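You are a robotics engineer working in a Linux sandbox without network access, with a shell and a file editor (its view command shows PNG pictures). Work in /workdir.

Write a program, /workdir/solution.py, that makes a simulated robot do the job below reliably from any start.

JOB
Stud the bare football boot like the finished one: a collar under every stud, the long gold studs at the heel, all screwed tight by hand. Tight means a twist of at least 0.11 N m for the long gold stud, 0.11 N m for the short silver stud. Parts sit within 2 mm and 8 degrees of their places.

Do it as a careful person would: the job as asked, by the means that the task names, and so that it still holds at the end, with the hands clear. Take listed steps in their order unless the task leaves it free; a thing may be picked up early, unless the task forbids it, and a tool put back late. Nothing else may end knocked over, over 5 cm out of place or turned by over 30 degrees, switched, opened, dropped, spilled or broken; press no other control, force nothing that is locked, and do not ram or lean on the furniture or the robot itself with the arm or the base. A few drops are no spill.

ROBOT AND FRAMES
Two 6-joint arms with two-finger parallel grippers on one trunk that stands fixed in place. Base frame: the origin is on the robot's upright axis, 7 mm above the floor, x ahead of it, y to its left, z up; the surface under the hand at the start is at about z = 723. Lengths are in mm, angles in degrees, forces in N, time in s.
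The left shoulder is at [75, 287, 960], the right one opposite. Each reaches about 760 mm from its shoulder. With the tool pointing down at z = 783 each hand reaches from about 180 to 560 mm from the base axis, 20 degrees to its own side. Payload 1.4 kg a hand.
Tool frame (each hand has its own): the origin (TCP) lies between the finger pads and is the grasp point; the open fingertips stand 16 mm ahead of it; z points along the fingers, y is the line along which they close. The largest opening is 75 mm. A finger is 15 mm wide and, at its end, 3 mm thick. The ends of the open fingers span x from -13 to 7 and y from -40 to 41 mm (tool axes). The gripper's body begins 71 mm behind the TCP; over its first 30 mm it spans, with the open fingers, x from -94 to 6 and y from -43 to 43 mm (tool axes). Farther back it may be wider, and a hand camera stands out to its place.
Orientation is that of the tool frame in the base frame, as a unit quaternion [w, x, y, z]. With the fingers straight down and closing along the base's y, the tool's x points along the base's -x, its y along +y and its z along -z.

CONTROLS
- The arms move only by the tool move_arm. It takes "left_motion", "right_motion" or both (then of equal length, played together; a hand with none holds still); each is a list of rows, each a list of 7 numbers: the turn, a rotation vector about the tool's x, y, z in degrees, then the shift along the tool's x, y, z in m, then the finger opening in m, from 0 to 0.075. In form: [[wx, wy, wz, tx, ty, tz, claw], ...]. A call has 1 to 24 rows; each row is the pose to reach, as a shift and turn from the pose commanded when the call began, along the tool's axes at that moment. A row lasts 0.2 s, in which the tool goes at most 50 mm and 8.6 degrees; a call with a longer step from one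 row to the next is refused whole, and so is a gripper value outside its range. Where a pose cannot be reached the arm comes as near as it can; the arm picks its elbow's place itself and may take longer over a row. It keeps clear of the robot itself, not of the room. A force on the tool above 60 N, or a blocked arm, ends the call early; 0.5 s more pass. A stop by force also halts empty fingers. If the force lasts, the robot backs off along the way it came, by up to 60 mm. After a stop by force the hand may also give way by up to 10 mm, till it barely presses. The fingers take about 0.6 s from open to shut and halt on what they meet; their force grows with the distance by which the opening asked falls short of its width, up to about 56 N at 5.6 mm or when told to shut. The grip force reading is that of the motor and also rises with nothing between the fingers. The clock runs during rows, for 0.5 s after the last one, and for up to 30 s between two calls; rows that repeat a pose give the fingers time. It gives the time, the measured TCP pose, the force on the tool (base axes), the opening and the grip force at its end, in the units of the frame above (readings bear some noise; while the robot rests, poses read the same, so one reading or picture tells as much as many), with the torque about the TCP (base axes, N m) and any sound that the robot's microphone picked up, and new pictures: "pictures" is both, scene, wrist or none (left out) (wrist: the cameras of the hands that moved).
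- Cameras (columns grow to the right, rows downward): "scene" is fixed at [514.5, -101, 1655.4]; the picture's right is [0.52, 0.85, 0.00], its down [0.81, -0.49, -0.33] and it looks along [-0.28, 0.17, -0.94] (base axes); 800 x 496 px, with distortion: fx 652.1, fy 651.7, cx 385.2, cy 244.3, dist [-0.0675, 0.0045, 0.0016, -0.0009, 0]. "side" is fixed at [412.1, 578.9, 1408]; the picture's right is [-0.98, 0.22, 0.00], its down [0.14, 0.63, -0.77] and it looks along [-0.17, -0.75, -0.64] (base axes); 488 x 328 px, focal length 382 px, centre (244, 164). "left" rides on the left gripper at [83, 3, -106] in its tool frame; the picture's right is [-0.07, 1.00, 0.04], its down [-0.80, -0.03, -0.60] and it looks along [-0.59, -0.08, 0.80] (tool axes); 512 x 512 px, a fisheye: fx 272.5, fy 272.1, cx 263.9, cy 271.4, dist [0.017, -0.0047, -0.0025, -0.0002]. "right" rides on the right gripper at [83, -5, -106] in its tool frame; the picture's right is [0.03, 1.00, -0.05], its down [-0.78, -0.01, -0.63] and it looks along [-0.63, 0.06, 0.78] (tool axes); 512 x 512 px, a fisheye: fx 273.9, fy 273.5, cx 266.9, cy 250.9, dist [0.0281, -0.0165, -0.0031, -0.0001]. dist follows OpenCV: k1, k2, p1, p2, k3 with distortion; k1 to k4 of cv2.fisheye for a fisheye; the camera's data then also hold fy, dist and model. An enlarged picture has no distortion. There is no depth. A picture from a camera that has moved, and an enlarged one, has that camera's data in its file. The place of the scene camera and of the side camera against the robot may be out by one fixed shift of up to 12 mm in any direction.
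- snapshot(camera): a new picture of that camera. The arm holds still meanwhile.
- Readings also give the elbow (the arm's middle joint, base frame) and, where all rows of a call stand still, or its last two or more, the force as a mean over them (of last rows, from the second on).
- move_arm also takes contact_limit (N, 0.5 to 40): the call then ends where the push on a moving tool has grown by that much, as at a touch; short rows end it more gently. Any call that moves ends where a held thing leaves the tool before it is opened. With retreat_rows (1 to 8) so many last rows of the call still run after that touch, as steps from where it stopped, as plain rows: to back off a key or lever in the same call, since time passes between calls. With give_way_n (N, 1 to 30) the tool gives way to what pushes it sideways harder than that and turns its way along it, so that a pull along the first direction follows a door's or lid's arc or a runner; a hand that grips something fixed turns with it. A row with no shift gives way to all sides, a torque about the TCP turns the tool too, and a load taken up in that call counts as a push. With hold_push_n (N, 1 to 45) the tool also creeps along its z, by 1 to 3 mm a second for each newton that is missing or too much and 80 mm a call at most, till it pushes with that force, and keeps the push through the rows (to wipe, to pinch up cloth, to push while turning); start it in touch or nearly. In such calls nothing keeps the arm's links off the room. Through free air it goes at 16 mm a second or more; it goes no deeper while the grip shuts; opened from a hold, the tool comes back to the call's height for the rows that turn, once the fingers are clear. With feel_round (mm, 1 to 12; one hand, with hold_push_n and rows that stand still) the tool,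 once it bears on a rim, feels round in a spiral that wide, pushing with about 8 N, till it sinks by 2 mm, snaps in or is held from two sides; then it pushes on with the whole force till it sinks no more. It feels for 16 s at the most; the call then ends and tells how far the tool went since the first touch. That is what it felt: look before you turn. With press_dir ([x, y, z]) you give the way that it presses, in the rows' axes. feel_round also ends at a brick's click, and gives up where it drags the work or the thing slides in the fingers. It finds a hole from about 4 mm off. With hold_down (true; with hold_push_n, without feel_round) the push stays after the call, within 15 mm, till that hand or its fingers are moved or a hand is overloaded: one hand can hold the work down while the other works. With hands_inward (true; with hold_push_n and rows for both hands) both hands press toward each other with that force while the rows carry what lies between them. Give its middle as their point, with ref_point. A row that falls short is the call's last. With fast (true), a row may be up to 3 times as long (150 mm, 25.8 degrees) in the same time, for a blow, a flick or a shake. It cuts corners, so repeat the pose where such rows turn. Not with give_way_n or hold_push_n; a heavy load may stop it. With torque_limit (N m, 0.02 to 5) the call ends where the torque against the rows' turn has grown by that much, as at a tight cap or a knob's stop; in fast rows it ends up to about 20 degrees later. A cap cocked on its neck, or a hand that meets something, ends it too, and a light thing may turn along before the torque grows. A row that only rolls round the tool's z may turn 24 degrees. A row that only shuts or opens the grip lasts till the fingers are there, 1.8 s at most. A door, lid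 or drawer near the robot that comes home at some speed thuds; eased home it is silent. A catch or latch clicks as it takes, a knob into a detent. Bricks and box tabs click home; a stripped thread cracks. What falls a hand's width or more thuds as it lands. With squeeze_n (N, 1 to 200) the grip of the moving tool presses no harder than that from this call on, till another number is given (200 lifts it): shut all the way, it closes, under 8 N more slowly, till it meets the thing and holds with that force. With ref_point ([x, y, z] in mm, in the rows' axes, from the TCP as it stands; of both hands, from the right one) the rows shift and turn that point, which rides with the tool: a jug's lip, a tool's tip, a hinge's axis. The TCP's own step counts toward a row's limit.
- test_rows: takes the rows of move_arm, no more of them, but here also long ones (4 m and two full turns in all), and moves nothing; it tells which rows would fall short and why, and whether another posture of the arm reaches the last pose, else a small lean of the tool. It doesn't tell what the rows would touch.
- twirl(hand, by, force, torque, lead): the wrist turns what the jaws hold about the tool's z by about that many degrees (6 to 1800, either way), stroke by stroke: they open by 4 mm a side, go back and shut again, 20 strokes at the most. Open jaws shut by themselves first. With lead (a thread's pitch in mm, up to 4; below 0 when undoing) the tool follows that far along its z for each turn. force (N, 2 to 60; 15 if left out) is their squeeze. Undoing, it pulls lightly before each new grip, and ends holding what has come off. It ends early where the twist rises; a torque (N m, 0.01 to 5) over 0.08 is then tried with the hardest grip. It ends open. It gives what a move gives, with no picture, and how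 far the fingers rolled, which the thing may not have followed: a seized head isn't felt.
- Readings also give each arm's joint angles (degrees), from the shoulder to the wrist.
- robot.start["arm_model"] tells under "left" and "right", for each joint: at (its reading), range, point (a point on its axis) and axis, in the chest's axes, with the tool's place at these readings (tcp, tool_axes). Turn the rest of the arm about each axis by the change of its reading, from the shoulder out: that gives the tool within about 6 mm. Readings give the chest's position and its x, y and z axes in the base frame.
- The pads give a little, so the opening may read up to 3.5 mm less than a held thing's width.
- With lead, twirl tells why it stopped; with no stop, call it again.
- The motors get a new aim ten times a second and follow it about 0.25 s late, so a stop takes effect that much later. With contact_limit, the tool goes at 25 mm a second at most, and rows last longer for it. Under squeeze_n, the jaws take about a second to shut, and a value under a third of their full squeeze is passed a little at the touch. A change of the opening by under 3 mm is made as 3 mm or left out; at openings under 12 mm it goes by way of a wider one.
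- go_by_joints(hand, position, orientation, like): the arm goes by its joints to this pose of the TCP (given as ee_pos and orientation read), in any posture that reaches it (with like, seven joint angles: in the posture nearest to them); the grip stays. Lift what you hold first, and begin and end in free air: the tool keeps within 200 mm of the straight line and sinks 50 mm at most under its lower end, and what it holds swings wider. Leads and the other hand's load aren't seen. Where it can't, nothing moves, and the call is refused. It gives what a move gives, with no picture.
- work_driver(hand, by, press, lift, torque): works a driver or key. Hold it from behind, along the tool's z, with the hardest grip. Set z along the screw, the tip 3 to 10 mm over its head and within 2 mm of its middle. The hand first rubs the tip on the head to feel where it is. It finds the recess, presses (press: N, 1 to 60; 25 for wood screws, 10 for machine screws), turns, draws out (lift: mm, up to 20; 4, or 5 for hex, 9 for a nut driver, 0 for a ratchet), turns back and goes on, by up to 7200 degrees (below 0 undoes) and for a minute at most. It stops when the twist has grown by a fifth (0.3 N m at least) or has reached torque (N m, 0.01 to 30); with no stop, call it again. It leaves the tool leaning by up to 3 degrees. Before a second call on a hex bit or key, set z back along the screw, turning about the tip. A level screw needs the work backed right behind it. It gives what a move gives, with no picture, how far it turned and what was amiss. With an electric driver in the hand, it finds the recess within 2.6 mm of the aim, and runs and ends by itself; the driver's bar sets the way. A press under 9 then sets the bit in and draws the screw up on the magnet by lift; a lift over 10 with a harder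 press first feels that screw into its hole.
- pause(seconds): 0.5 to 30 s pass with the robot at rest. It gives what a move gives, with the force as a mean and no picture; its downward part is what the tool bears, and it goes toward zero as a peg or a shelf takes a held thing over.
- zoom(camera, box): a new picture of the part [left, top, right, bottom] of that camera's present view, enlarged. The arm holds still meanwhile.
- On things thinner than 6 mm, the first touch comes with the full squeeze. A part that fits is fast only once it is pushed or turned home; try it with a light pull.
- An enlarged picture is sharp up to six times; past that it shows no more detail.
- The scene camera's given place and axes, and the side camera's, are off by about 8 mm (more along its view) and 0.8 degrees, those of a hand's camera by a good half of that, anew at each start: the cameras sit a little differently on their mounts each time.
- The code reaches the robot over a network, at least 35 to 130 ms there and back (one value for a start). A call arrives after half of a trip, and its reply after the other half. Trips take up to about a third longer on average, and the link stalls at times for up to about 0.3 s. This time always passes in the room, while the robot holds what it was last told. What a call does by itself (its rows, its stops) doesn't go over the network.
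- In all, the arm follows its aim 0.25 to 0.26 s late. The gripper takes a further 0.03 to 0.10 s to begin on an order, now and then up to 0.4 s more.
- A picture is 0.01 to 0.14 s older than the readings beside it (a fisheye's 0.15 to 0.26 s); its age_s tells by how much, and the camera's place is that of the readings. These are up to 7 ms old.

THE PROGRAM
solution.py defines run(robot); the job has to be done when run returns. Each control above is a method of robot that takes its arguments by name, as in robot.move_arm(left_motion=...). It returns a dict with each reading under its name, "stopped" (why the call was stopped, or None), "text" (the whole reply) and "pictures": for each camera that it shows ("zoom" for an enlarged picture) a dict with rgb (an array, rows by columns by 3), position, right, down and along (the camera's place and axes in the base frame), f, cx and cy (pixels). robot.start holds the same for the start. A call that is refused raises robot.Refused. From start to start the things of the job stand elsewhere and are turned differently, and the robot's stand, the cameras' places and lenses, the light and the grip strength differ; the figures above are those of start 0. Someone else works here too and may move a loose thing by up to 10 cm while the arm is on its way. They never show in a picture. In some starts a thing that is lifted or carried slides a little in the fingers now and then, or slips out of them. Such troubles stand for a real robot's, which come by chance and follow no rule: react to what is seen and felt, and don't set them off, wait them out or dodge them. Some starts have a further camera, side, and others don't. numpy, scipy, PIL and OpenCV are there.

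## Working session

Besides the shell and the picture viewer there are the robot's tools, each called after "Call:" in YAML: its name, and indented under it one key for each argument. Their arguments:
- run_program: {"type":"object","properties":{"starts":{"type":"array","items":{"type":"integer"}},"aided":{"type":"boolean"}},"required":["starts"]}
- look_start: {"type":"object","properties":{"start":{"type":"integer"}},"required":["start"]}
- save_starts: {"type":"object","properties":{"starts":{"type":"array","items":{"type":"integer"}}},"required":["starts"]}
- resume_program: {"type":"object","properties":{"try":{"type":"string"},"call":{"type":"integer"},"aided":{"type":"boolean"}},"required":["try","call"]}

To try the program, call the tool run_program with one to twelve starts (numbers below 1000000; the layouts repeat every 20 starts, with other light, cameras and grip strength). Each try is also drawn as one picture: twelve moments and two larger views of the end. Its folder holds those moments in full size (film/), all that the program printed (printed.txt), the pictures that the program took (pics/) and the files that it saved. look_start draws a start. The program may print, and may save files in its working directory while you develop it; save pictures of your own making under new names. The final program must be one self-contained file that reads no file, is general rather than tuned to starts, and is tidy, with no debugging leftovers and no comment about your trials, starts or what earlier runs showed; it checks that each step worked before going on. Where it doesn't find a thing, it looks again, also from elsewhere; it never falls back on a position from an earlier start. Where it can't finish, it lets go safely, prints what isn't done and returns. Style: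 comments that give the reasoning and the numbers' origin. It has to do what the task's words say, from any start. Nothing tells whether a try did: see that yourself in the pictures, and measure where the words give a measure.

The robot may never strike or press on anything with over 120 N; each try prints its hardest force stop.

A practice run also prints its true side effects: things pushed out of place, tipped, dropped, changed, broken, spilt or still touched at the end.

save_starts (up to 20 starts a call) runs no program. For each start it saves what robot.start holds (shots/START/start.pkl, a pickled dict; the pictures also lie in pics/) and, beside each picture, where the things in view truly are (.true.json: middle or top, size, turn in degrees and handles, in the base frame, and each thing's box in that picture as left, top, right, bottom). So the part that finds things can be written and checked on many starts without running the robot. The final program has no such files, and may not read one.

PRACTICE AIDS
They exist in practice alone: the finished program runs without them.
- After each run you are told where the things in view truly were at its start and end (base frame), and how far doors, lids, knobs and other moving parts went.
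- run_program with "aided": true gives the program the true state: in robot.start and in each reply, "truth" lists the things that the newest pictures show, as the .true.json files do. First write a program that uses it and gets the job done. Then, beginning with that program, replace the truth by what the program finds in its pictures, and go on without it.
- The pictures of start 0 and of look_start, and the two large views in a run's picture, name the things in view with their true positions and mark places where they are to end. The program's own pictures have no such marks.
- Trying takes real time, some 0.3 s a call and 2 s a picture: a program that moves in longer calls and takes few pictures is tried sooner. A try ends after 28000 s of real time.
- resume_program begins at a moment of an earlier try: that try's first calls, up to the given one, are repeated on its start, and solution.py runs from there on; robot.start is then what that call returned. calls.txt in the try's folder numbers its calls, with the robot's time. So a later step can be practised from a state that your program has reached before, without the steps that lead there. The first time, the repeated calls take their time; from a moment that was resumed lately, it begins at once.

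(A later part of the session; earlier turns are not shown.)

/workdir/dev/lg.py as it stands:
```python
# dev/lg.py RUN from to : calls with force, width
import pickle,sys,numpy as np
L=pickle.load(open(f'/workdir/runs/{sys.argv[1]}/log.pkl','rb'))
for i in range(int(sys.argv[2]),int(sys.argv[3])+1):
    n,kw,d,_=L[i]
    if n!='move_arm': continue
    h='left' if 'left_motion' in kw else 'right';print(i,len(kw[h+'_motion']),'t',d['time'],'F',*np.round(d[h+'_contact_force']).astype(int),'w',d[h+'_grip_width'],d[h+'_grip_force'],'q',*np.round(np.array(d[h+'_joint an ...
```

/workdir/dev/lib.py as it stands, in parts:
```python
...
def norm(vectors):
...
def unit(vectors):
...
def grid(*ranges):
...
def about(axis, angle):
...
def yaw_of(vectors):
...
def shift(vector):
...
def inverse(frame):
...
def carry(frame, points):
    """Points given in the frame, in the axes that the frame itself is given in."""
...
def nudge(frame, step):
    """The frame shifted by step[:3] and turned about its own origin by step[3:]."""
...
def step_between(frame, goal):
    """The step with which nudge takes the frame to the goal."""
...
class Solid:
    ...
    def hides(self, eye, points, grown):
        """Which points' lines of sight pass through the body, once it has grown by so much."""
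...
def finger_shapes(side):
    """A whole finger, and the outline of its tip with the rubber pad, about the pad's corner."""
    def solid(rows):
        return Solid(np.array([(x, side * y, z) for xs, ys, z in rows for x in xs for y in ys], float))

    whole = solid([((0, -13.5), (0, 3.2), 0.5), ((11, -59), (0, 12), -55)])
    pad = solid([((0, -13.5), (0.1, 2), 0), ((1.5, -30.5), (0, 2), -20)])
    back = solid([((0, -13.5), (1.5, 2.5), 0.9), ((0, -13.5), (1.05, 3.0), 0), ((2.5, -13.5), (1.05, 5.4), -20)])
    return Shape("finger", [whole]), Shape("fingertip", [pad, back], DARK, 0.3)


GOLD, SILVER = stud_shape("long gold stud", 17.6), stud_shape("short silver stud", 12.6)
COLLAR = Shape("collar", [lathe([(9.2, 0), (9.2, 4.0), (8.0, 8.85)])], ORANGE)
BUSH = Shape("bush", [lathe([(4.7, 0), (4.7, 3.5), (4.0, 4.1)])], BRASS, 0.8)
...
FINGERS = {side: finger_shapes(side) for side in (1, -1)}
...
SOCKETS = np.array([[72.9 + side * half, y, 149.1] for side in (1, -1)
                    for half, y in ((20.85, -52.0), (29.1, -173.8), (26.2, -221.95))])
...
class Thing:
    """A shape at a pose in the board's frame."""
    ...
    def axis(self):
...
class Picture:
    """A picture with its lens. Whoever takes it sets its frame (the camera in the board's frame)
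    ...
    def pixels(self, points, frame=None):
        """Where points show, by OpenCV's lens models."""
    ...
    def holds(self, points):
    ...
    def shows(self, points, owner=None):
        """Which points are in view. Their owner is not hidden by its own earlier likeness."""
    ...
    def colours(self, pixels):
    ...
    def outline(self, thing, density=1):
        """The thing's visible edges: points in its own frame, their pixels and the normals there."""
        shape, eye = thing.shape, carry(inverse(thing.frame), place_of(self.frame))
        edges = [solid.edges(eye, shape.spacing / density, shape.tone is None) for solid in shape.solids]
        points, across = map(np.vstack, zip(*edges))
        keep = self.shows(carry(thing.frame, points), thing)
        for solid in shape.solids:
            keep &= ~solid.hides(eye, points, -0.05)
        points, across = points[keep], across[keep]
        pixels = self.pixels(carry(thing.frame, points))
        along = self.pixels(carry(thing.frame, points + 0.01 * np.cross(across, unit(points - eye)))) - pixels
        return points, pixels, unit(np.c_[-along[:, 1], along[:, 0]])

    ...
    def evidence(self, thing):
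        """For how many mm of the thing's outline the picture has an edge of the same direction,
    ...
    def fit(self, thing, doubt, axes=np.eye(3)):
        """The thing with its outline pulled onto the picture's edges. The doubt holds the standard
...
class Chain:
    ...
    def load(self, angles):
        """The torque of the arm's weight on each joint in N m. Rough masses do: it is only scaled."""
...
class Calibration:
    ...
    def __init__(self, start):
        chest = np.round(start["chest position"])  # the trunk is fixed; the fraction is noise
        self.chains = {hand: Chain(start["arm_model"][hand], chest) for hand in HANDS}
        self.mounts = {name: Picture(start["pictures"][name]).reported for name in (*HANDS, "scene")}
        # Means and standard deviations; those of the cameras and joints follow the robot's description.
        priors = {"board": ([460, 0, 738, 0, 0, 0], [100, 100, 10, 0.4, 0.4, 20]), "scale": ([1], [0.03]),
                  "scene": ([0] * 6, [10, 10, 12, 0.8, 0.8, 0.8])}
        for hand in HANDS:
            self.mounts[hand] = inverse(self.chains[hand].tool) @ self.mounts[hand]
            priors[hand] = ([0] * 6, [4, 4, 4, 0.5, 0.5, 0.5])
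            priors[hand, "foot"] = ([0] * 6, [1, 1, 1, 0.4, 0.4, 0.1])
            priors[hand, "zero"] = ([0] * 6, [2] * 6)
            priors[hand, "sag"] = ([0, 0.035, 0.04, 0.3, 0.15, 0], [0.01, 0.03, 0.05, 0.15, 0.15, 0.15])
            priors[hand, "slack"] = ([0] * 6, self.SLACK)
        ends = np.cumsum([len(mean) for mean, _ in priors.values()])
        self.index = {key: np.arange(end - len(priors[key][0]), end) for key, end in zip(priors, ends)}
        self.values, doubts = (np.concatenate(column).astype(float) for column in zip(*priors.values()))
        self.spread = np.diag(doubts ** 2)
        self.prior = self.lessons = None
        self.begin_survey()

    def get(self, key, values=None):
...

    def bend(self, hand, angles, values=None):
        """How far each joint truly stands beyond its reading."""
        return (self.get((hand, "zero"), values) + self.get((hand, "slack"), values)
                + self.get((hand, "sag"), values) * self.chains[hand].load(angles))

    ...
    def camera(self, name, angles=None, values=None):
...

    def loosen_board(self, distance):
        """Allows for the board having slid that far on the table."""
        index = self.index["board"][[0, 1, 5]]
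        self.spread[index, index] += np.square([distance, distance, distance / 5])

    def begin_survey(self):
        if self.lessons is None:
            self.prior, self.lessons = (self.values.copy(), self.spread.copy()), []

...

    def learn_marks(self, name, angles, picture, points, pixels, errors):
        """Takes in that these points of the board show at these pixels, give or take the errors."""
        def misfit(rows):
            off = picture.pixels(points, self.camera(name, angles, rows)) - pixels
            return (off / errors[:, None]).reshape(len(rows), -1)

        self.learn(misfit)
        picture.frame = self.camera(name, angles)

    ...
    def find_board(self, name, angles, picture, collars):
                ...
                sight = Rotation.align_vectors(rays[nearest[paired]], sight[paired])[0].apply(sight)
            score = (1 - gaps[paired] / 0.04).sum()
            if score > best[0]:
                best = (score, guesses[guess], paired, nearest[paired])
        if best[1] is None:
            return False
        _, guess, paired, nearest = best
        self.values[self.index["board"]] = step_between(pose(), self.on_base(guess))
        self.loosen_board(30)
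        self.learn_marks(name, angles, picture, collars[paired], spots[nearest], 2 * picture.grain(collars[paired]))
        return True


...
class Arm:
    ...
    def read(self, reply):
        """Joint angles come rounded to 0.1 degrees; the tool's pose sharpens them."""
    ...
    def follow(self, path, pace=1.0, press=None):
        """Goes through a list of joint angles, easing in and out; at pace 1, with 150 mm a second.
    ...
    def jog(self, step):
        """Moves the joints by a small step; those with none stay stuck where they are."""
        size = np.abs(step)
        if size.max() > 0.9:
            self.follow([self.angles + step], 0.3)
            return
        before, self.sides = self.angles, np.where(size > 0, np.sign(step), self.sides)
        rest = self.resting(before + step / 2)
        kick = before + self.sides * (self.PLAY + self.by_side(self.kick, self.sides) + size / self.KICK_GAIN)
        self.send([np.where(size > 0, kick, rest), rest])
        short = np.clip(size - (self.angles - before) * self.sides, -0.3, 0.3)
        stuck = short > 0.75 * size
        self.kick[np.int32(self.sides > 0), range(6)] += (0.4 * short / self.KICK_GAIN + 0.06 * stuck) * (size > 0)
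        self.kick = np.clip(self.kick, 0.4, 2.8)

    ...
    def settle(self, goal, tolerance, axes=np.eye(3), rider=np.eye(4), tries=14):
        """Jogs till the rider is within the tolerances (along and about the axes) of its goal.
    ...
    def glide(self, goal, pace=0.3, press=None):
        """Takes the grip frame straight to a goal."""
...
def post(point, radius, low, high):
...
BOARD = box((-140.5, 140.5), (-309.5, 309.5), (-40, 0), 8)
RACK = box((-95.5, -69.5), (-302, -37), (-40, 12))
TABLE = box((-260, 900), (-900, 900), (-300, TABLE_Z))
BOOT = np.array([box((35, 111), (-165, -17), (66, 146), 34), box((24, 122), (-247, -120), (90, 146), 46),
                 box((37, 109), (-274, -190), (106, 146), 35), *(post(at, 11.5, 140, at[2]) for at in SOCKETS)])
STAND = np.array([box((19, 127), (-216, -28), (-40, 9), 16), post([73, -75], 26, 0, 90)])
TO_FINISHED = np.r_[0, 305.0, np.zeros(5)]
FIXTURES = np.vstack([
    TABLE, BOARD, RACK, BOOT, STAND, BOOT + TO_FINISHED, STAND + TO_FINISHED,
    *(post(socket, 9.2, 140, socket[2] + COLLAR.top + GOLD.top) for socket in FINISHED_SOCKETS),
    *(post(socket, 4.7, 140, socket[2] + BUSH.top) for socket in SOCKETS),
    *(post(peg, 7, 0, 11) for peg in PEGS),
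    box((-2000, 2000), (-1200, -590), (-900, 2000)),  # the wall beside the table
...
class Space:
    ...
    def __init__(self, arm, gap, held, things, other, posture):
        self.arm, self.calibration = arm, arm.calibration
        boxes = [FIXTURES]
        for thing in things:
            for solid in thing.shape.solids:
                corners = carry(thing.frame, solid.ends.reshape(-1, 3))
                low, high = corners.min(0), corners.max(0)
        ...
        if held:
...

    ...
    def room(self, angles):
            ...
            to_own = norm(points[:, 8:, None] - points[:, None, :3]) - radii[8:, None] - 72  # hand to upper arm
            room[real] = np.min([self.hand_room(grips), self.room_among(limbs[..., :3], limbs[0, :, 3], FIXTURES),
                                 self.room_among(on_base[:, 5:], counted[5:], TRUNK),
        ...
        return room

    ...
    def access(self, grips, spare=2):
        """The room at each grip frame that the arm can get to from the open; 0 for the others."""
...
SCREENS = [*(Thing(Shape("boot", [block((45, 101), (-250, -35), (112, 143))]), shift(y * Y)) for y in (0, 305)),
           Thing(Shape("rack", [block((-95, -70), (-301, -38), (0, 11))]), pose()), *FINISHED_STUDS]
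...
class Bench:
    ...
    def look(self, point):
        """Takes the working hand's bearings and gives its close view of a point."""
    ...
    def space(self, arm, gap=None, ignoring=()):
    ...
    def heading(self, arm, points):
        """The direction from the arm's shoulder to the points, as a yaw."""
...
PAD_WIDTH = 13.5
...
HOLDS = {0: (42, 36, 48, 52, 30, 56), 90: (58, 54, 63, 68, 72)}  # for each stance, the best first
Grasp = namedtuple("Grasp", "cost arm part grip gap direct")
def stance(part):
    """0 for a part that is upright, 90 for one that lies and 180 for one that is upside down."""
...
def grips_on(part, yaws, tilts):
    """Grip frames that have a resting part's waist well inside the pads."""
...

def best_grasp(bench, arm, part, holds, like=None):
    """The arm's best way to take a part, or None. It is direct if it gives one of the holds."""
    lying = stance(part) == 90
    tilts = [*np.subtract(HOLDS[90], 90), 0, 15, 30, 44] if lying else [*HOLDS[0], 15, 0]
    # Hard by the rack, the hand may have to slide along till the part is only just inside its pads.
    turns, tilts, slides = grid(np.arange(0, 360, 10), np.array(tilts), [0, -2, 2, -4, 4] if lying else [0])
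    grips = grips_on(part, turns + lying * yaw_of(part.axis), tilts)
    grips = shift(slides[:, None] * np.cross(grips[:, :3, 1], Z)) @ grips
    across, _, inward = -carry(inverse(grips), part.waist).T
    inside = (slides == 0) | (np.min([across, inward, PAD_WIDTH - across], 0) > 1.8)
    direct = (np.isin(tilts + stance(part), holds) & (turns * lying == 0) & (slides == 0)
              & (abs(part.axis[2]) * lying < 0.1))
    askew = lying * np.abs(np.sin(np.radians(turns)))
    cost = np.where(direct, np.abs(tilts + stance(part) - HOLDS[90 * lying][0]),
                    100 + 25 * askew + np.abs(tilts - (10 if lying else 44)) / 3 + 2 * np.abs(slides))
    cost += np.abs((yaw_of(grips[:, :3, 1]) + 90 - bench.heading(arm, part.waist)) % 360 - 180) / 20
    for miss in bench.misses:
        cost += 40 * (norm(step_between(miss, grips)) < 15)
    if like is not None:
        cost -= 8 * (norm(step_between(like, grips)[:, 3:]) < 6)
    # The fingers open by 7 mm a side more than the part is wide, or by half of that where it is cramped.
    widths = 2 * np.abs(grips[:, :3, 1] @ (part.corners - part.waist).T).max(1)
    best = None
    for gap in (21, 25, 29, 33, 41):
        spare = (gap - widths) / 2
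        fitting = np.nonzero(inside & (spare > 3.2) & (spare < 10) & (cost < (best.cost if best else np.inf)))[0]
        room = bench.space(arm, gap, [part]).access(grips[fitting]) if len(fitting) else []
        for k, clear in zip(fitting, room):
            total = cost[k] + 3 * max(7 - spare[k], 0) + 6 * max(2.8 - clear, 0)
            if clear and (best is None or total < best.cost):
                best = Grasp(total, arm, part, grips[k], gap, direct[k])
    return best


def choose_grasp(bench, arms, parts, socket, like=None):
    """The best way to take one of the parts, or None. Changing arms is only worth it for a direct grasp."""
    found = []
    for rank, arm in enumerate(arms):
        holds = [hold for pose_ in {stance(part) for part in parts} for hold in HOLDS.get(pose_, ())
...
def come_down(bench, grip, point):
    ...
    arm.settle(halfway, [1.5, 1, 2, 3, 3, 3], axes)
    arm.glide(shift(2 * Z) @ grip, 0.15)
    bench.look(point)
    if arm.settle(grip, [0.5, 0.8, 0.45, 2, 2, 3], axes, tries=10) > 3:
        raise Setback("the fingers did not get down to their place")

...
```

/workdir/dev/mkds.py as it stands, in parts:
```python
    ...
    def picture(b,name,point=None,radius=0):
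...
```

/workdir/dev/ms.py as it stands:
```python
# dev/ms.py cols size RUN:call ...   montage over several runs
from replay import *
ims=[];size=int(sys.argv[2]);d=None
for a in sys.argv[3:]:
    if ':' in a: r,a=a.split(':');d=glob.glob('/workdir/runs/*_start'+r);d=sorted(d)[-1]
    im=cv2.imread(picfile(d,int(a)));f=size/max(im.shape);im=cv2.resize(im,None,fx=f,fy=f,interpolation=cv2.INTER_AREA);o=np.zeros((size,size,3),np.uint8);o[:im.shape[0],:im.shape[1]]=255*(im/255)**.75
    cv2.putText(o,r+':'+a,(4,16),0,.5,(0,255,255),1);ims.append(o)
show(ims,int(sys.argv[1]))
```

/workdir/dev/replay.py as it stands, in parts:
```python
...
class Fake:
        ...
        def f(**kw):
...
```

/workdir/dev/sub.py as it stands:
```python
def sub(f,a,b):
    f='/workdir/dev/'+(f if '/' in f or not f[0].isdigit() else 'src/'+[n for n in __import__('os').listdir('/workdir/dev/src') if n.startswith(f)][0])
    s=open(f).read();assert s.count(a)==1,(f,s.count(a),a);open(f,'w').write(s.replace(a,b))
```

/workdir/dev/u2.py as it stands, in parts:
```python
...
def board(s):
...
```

```bash
cd /workdir && ps aux | grep mkds | head -4 | cut -c1-90; cat /tmp/mkds.log | wc -l; dev/tr 018_start23 800 829 'found|held|tighten|fitted'; dev/py dev/lg.py 018_start23 817 829;  dev/tr 018_start24 390 412 'found|held|tighten|fitted'; dev/py dev/lg.py 018_start24 400 412; dev/tr 018_start30 820 853 'found|held|tighten|fitted';dev/py dev/ms.py 4 330 23:818 819 24:402 30:843
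```

```text
agent     5666  0.0  0.0   4320  2632 ?        S    03:18   0:00 grep mkds
4
[807] look 6 of 2 [-.54 -.77 -.65 -.11 .03 .3]
[807] STEP 2 short silver stud time 1243.80
[807] grasp right short silver stud [-171.64 15.35 -2.66] cost 10.93 gap 29 yaw 75.63 tilt -22.00 True
[812] look 3 of 4 [-.98 1.28 -.23 .16 .08 .18]
[812] examine short silver stud 44.90 [-.41 -.02 .03] [.25 .97 -.01] [.25 .97 -.]
[815] look 3 of 4 [-.31 .08 -.2 -.03 . -.01]
[816] settle 1 [1. -.07 1.81 .49 .07 -.38]
[819] look 2 of 4 [-.15 .2 -.15 .03 .01 .]
[829] settle 9 [-1.96 -.3 -.32 .81 1.14 -1.31]
[829] SETBACK the fingers did not get down to their place
[829] STEP 2 short silver stud time 1271.30
817 7 t 1261.6 F -3 -3 1 w 30.2 0.1 q 53.0 63.9 67.5 68.1 95.3 -9.2
820 2 t 1262.7 F 0 0 2 w 30.2 0.1 q 53.2 63.9 67.9 68.1 95.9 -9.2
821 2 t 1263.6 F 2 4 1 w 30.2 0.4 q 53.3 63.9 68.1 68.0 96.0 -9.2
822 2 t 1264.6 F 3 4 2 w 30.2 0.4 q 53.3 63.7 68.3 67.8 96.1 -9.2
823 2 t 1265.6 F 5 7 1 w 30.2 0.4 q 53.3 63.7 68.4 67.7 96.1 -9.3
824 2 t 1266.5 F 1 2 2 w 30.2 0.3 q 53.3 63.3 68.9 67.2 96.2 -9.4
825 2 t 1267.5 F 1 3 2 w 30.2 0.1 q 53.3 63.3 69.0 67.2 96.2 -9.3
826 2 t 1268.5 F 0 0 2 w 30.2 0.0 q 53.4 63.3 69.0 67.2 96.3 -9.5
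827 2 t 1269.4 F 0 -1 2 w 30.2 0.0 q 53.5 63.2 69.2 66.9 96.6 -9.5
828 2 t 1270.4 F -1 1 1 w 30.2 0.4 q 53.5 63.1 69.3 66.9 96.6 -9.5
829 2 t 1271.3 F 2 4 2 w 30.2 0.1 q 53.5 62.9 69.7 66.5 96.6 -9.5
[391] look 6 of 6 [.16 .02 .24 -.03 -.07 .01]
[391] STEP 3 collar time 590.70
[391] grasp right collar [-104.63 14.11 9.99] cost .23 gap 33 yaw 50.00 tilt 42.00 True
[396] look 4 of 3 [.46 -.53 -.39 -.2 -.01 .12]
[396] examine collar 38.05 [-.24 -.77 -.67] [-. -. 1.] [.01 .02 1.]
[399] look 4 of 3 [.11 -1. -.19 -.09 .06 -.17]
[399] settle 0 [1.49 .49 -.01 .05 -.25 .2]
[402] look 4 of 3 [.02 .24 .1 -.03 .02 -.03]
[412] settle 9 [1.73 1. 1.61 .06 -1.01 .34]
[412] SETBACK the fingers did not get down to their place
[412] STEP 3 collar time 616.90
400 7 t 606.1 F -1 -1 3 w 32.2 0.2 q 36.1 29.0 138.0 -31.5 86.2 -1.3
403 2 t 607.3 F 0 0 -1 w 32.2 0.1 q 36.1 29.7 138.0 -31.0 86.1 -1.7
404 2 t 608.3 F -1 1 -1 w 32.2 0.1 q 36.1 29.1 138.0 -31.1 86.2 -1.7
405 2 t 609.3 F -3 -2 1 w 32.2 0.1 q 36.1 29.7 138.0 -31.1 86.2 -1.5
406 2 t 610.3 F -1 0 -1 w 32.2 0.1 q 36.2 29.6 138.0 -31.2 86.2 -1.7
407 2 t 611.3 F -2 -2 0 w 32.2 0.0 q 36.2 29.6 138.0 -31.3 86.2 -2.0
408 2 t 612.3 F 0 -1 0 w 32.2 0.0 q 36.2 29.6 137.8 -31.4 86.2 -2.3
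409 2 t 613.3 F -1 -2 -1 w 32.2 0.0 q 36.2 29.6 137.8 -31.2 86.2 -2.3
410 2 t 614.3 F -1 -1 -1 w 32.2 0.0 q 36.2 29.6 137.8 -31.0 86.2 -2.5
411 2 t 615.3 F -1 0 -2 w 32.2 0.0 q 36.2 29.6 137.8 -31.4 86.2 -2.5
412 5 t 616.9 F 1 1 -2 w 32.2 0.0 q 36.1 29.6 137.8 -30.6 86.8 -1.2
[821] look 6 of 3 [.04 -1.7 -.29 -.31 .03 -.13]
[822] settle 1 [.25 -.52 .1 -.41 -.07 .28]
[824] grasp right short silver stud [-174.13 -93.39 -1.26] cost 6.36 gap 29 yaw -100.28 tilt -32.00 True
[828] look 6 of 6 [-.6 -.23 -.2 -.02 .11 -.07]
[828] examine short silver stud 49.20 [1.02 -1.24 -1.4] [-.18 -.98 -.01] [-.74 -.68 .01]
[828] grasp right short silver stud [-173.11 -94.63 -2.66] cost 102.46 gap 29 yaw 42.48 tilt 15.00 False
[832] look 3 of 3 [-.26 -1.04 -.19 -.11 .07 -.16]
[832] examine short silver stud 48.35 [-.26 .08 -.06] [-.74 -.68 .01] [-.73 -.68 -.]
[835] look 4 of 3 [-.24 -.09 -.05 .01 .07 -.11]
[840] settle 5 [-1.06 -.05 -.28 .12 .47 -.64]
[843] look 4 of 3 [.13 -.03 .09 -. -. -.09]
[853] settle 9 [2.37 .6 -.54 .05 -.46 -.9]
[853] SETBACK the fingers did not get down to their place
[853] STEP 1 short silver stud time 1191.70
```

View /tmp/m.png

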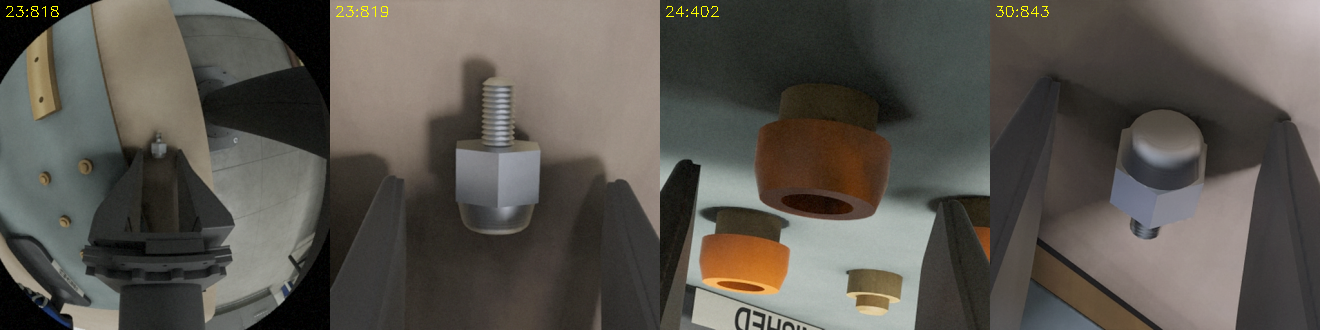

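```bash
cd /workdir && dev/tr 018_start25 1180 1547 'held|tighten|fitted|settle|look|closed|ran|STEP' | head -14; grep "found scene long" runs/018_start25/trace.txt | sed -E 's/ +/ /g' | head -4; grep -B2 "collar is gone" runs/018_start30/trace.txt | head -3 | sed -E 's/ +/ /g'; k=$(grep -m1 "SETBACK a long gold stud is no longer" runs/018_start25/trace.txt | tr -d '[]' | cut -d' ' -f1);  k2=$(grep -m1 "collar is gone" runs/018_start30/trace.txt | tr -d '[]' | cut -d' ' -f1); k3=$(grep -m1 "SETBACK a short silver stud is no longer" runs/018_start29/trace.txt | tr -d '[]' | cut -d' ' -f1); grep -B3 -A4 -m1 "SETBACK a short silver stud is no longer" runs/018_start29/trace.txt | sed -E 's/ +/ /g'; dev/py dev/ms.py 4 330 25:$((k-1)) $k 30:$k2 29:$k3
```

```text
[1222] found right long gold stud [-55.62 -256.64 5.94] [.45 .89 -.02] 62.65
[1222] found right short silver stud [-51.2 -300.61 5.99] [.65 .76 -.] 51.05
[1222] grasp right long gold stud [-55.62 -256.64 5.94] cost 128.91 gap 41 yaw 3.25 tilt 15.00 False
[1225] examine long gold stud .00 [. . 4.] [.45 .89 -.02] [. . 1.]
[1225] SETBACK a long gold stud is no longer where it was seen
[1253] found right short silver stud [-57.87 -299.51 5.63] [.67 .74 -.01] 58.95
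[1253] found right long gold stud [-61.2 -256. 5.87] [.48 .88 -.03] 45.45
[1253] SETBACK no hand can get at a long gold stud
[1294] found right short silver stud [-56.94 -297.65 5.98] [.67 .74 -.01] 31.65
[1306] found right short silver stud [14.18 244.93 6.09] [.05 1. .01] 11.40
[1376] SETBACK no loose long gold stud is to be seen
[1402] found right short silver stud [-58.09 -299.1 5.32] [.67 .74 -.01] 55.45
[1414] found right short silver stud [182.21 -179.47 -2.58] [-.14 .99 -.02] 12.35
[1492] found right long gold stud [-60.99 -255.83 5.9] [.46 .89 -.02] 57.25
[56] found scene long gold stud [-171.48 -37.08 -2.67] [-0.98 0.18 0.01] 59.20
[341] found scene long gold stud [-171.46 -36.85 -2.67] [-0.98 0.17 0.01] 60.70
[980] off [ 2.79 0.49 10.53]
[981] fitted collar 0.00 [ 0. 1.19 -0.52] [0. 0.] free [ 0. 1.19 -0.52]
[981] trouble a collar is gone from its socket
[1115] grasp right short silver stud [ -10.86 -155.1 6.08] cost 136.94 gap 33 yaw 141.96 tilt -27.00 False
[1120] look 4 of 5 [-2.06 0.2 -1.07 0.13 0.27 -0.22]
[1120] examine short silver stud 0.00 [0. 0. 4.] [1. 0.03 0. ] [0. 0. 1.]
[1120] SETBACK a short silver stud is no longer where it was seen
[1120] STEP 5 short silver stud time 1736.80
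[1137] found scene short silver stud [ -6. -233.1 6.05] [ 0.63 -0.77 0. ] 51.00
[1137] grasp right short silver stud [ -6. -233.1 6.05] cost 122.85 gap 33 yaw 119.25 tilt -27.00 False
[1141] look 4 of 5 [-1.02 0.42 -0.56 0.1 0.15 -0.02]
```

View /tmp/m.png

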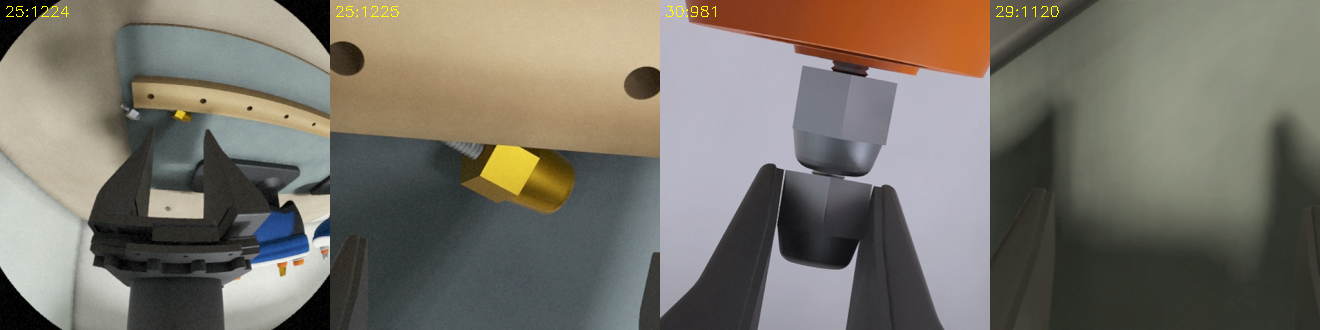

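```bash
cd /workdir && cp -r dev/src /tmp/src018 && cat > /tmp/e.py <<'E'
from sub import sub
def cut(f,a,b,new):
    import glob;f=glob.glob(f'/workdir/dev/src/{f}*')[0];s=open(f).read();i=s.index(a);j=s.index(b,i) if b else len(s);open(f,'w').write(s[:i]+new+s[j:])
open('/workdir/dev/sub.py','a').write('''def cut(f,a,b,new):
    import glob;f=glob.glob(f'/workdir/dev/src/{f}*')[0];s=open(f).read();assert s.count(a)==1,a;i=s.index(a);j=s.index(b,i) if b else len(s);open(f,'w').write(s[:i]+new+s[j:])
''')
# fingertips
sub('20','DARK, 0.3)','DARK, 0.15)')
sub('30','''        for solid in shape.solids:
            keep &= ~solid.hides(eye, points, -0.05)
''','''        # A thing of one plain tone shows no edge against another part of itself.
        beyond = points if shape.tone is None else points + 2 * shape.radius * unit(points - eye)
        for solid in shape.solids:
            keep &= ~solid.hides(eye, beyond, -0.05)
''')
# jog
sub('50','''        size = np.abs(step)
        if size.max() > 0.9:
            self.follow([self.angles + step], 0.3)
            return
        before, self.sides = self.angles, np.where(size > 0, np.sign(step), self.sides)
''','''        if np.abs(step).max() > 1.8:
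            self.follow([self.angles + step], 0.3)
            return
        step = step / max(1, np.abs(step).max() / 0.9)
        size, before, self.sides = np.abs(step), self.angles, np.where(step, np.sign(step), self.sides)
''')
# boot state
sub('45','''                  "scene": ([0] * 6''','''                  "boot": ([0] * 3, [0.1, 0.1, 0.03]), "scene": ([0] * 6''')
sub('45','''    def bend(self''','''    def boot(self, values=None):
        """How the bare boot's stand, which is loose, has slid and turned on the board."""
        middle = SOCKETS.mean(0)
        return nudge(shift(middle), self.get("boot", values) @ np.eye(6)[[0, 1, 5]]) @ shift(-middle)

    def bend(self''')
cut('45','    def loosen_board(','    def begin_survey','''    def loosen(self, body, distance):
        """Allows for the board or the boot having slid that far."""
        index = self.index[body][[0, 1, -1]]
        self.spread[index, index] += np.square([distance, distance, distance / (2 if body == "boot" else 5)])

''')
cut('45','    def learn_marks(','            return (off','''    def learn_marks(self, name, angles, picture, points, pixels, errors, on_boot=False):
        """Takes in that these points show at these pixels, give or take the errors."""
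        at_first = carry(inverse(self.boot()), points)

        def misfit(rows):
            places = np.where(np.c_[on_boot], carry(self.boot(rows), at_first), points)
            off = picture.pixels(places, self.camera(name, angles, rows)) - pixels
''')
sub('45','self.loosen_board(30)','self.loosen("board", 30)')
sub('60','''FIXTURES = np.vstack([
    TABLE, BOARD, RACK, BOOT, STAND, BOOT + TO_FINISHED''','''BARE_BOOT = np.vstack([BOOT, STAND, *(post(socket, 4.7, 140, socket[2] + BUSH.top) for socket in SOCKETS)])
FIXTURES = np.vstack([
    TABLE, BOARD, RACK, BOOT + TO_FINISHED''')
sub('60','''    *(post(socket, 4.7, 140, socket[2] + BUSH.top) for socket in SOCKETS),
    *(post(peg''','''    *(post(peg''')
sub('60','''        boxes = [FIXTURES]
''','''        boxes = [FIXTURES, np.c_[carry(self.calibration.boot(), BARE_BOOT[:, :3]), BARE_BOOT[:, 3:]]]
''')
sub('60','limbs[0, :, 3], FIXTURES)','limbs[0, :, 3], self.boxes)')
# grasp search
cut('80','def best_grasp(','def choose_grasp','''def best_grasp(bench, arm, part, holds, like=None):
    """The arm's best way to take a part, or None. It is direct if it gives one of the holds."""
    lying = stance(part) == 90
    tilts = [*np.subtract(HOLDS[90], 90), 0, 8, 15, 30, 44] if lying else [*HOLDS[0], 15, 0]
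    # Hard by the rack, the hand may have to move ahead or aside till the part is only just inside its pads.
    offsets = ([0, -2, 2, -4, 4, -7, 7], [0, -2, 2]) if lying else ([0], [0])
    turns, tilts, ahead, aside = grid(np.arange(0, 360, 10), tilts, *offsets)
    yaws = turns + lying * yaw_of(part.axis)
    sides = about(Z, yaws) @ Y
    grips = shift(ahead[:, None] * np.cross(sides, Z) + aside[:, None] * sides) @ grips_on(part, yaws, tilts)
    across, _, inward = -carry(inverse(grips) @ part.frame, np.outer([4, part.shape.top - 4], Z)).T
    inside = (ahead == 0) | (np.min([across, inward, PAD_WIDTH - across], 0) > 1.8).any(0)
    direct = (np.isin(tilts + stance(part), holds) & (turns * lying == 0) & (ahead == 0) & (aside == 0)
              & (abs(part.axis[2]) * lying < 0.1))
    makeshift = (100 + 25 * lying * np.abs(np.sin(np.radians(turns))) + np.abs(tilts - (10 if lying else 44)) / 3
                 + 2 * np.abs(ahead) + np.abs(aside))
    cost = np.where(direct, np.abs(tilts + stance(part) - HOLDS[90 * lying][0]), np.where(inside, makeshift, np.inf))
    cost += np.abs((yaws + 180 - bench.heading(arm, part.waist)) % 360 - 180) / 20
    for miss in bench.misses:
        cost += 40 * (norm(step_between(miss, grips)) < 15)
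    if like is not None:
        cost -= 8 * (norm(step_between(like, grips)[:, 3:]) < 6)
    # The fingers open by 7 mm a side more than the part is wide, or by less where it is cramped.
    gaps = np.array([21, 25, 29, 33, 41])
    spare = gaps[:, None] / 2 - np.abs(sides @ (part.corners - part.waist).T - aside[:, None]).max(1)
    costs = cost + np.interp(spare, [1.8, 3.2, 7, 10], [30, 12, 0, 0], np.inf, np.inf)
    best = Grasp(np.inf, *[None] * 5)
    for low, high in itertools.pairwise((-np.inf, 10, 50, 108, 120, 135, 150, 170, np.inf)):
        for gap, cost in zip(gaps, costs):
            tried = np.nonzero((cost >= low) & (cost < min(high, best.cost)))[0]
            for k, room in zip(tried, bench.space(arm, gap, [part]).access(grips[tried]) if len(tried) else []):
                total = cost[k] + 6 * max(2.8 - room, 0)
                if room and total < best.cost:
                    best = Grasp(total, arm, part, grips[k], gap, direct[k])
    return best if best.arm else None


''')
sub('85','''    arm.glide(shift(2 * Z) @ grip, 0.15)
    bench.look(point)
    if arm.settle(grip, [0.5, 0.8, 0.45, 2, 2, 3], axes, tries=10) > 3:
''','''    arm.glide(shift(2.5 * Z) @ grip, 0.15)
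    bench.look(point)
    # Once the fingertips touch the floor they stick, so they are lined up just above it.
    arm.settle(shift(1.8 * Z) @ grip, [0.5, 0.8, 0.8, 2, 2, 3], axes, tries=8)
    if arm.settle(grip, [0.9, 1.2, 0.55, 2, 2, 3], axes, tries=5) > 3.5:
''')
E
dev/py /tmp/e.py; sleep 420; cat /tmp/mkds.log | grep -v Runtime
```

```text
/workdir/runs/018_start27 188 242 243
/workdir/runs/018_start31 215 264 265
/workdir/runs/018_start21 218 306 307
/workdir/runs/018_start22 253 438 439
/workdir/runs/018_start24 406 702 703
/workdir/runs/018_start26 290 476 477
/workdir/runs/018_start30 603 1332 1333
/workdir/runs/018_start25 651 1547 1548
/workdir/runs/018_start29 475 1716 1717
```

```bash
cd /workdir; grep -c "def boot" dev/src/45*; grep -c pairwise dev/src/80*; grep -c "they stick" dev/src/85*; ls runs/018*/views.pkl | wc -l; python3 dev/build.py lib
cat > dev/ds.py <<'E'
from replay import *
from multiprocessing import Pool
SH={s.name:s for s in (COLLAR,GOLD,SILVER)}
class Run:
    def __init__(s,name):
        s.d='/workdir/runs/'+name;s.V=pickle.load(open(s.d+'/views.pkl','rb'));s.F=Fake(s.d)
        s.T=[(int(l.split(']')[0][1:]),l.split()[1:]) for l in open(s.d+'/trace.txt') if l[0]=='[']
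    def calls(s,word): return [(k,w) for k,w in s.T if w[0]==word]
    def pic(s,k):
        v=s.V[k];p=Picture(list(s.F.get(k)['pictures'].values())[0]);p.frame=v['frame'];p.v=v
        p.loose=[Thing(SH[n],f) for n,f in v['loose']];p.fitted={(k,SH[n]):Thing(SH[n],f) for (k,n),f in v['fitted'].items()};p.held=v['held'] and Thing(SH[v['held'][0]],v['held'][1])
        p.screens=SCREENS+p.loose+list(p.fitted.values())+([p.held] if p.held else [])+[Thing(sh[0],g@shift(sd*gap/2*Y)) for g,gap,_ in v['arms'].values() for sd,sh in FINGERS.items()]
        return p
def runs(pat='0*'): return [f.split('/')[-2] for f in sorted(glob.glob(f'/workdir/runs/{pat}/views.pkl'))]
E
cat > /tmp/a.py <<'E'
from ds import *
def col(p,part):
    a,h=grid(np.arange(0,360,30),np.linspace(1,part.shape.top-1,7));ins=carry(part.frame,about(Z,a)@X*(6.5 if part.shape is COLLAR else 4)+np.outer(h,Z));sh=p.shows(ins,part)
    return np.median(p.colours(p.pixels(ins[sh])),axis=0)+4 if sh.mean()>.6 else None
def one(n):
    R=Run(n);o=[]
    for k in list(R.V)[::3]:
        if R.V[k]['point'] is None: continue
        p=R.pic(k)
        for t in p.loose+([p.held] if p.held else [])+list(p.fitted.values()):
            if p.holds(t.middle[None])[0]:
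                c=col(p,t)
                if c is not None and p.evidence(p.fit(t,[1,1,1,1,1,3]))>15: o.append((t.shape.name,p.v['name']=='scene',c,n,k))
    return o
O=sum(Pool(2).map(one,runs()),[]);pickle.dump(O,open('/tmp/col.pkl','wb'))
for n in SH:
  for sc in (0,1):
    c=np.array([x[2] for x in O if x[0]==n and x[1]==sc]);r,g,b=c.T;q=[0,1,50,99,100]
    print(n[:6],sc,len(c),'r/g',np.percentile(r/g,q),'r/b',np.percentile(r/b,q),'g/b',np.percentile(g/b,q),'hue',np.percentile((g-b)/(r-b+1e-3),q) if n[0]!='s' else '')
E
time timeout 550 dev/py /tmp/a.py
```

```text
1
1
1
12
collar 0 302 r/g [1.54 1.67 2.17 2.69 2.72] r/b [ 2.96  3.18  4.49 14.33 16.96] g/b [1.55 1.58 2.03 5.74 6.96] hue [0.2  0.22 0.31 0.46 0.53]
collar 1 51 r/g [1.49 1.53 1.88 2.39 2.4 ] r/b [ 2.46  2.53  5.58 11.92 12.05] g/b [1.56 1.6  2.97 6.43 6.5 ] hue [0.34 0.34 0.42 0.5  0.5 ]
long g 0 83 r/g [1.16 1.2  1.42 1.64 1.66] r/b [ 2.79  2.81  5.31 14.76 16.09] g/b [ 1.96  2.27  3.68 10.1  11.37] hue [0.51 0.53 0.66 0.75 0.82]
long g 1 9 r/g [1.31 1.31 1.47 1.67 1.67] r/b [ 4.35  4.36  9.66 10.88 10.89] g/b [2.96 2.97 6.68 7.36 7.39] hue [0.56 0.56 0.6  0.74 0.74]
short  0 148 r/g [0.85 0.89 1.   1.13 1.19] r/b [0.74 0.83 1.01 1.38 1.41] g/b [0.78 0.89 1.03 1.25 1.26] hue 
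short  1 5 r/g [1.12 1.12 1.17 1.18 1.18] r/b [1.38 1.38 1.42 1.42 1.42] g/b [1.2  1.2  1.21 1.25 1.25] hue 
real	0m11.974s
user	0m21.505s
sys	0m0.579s
```

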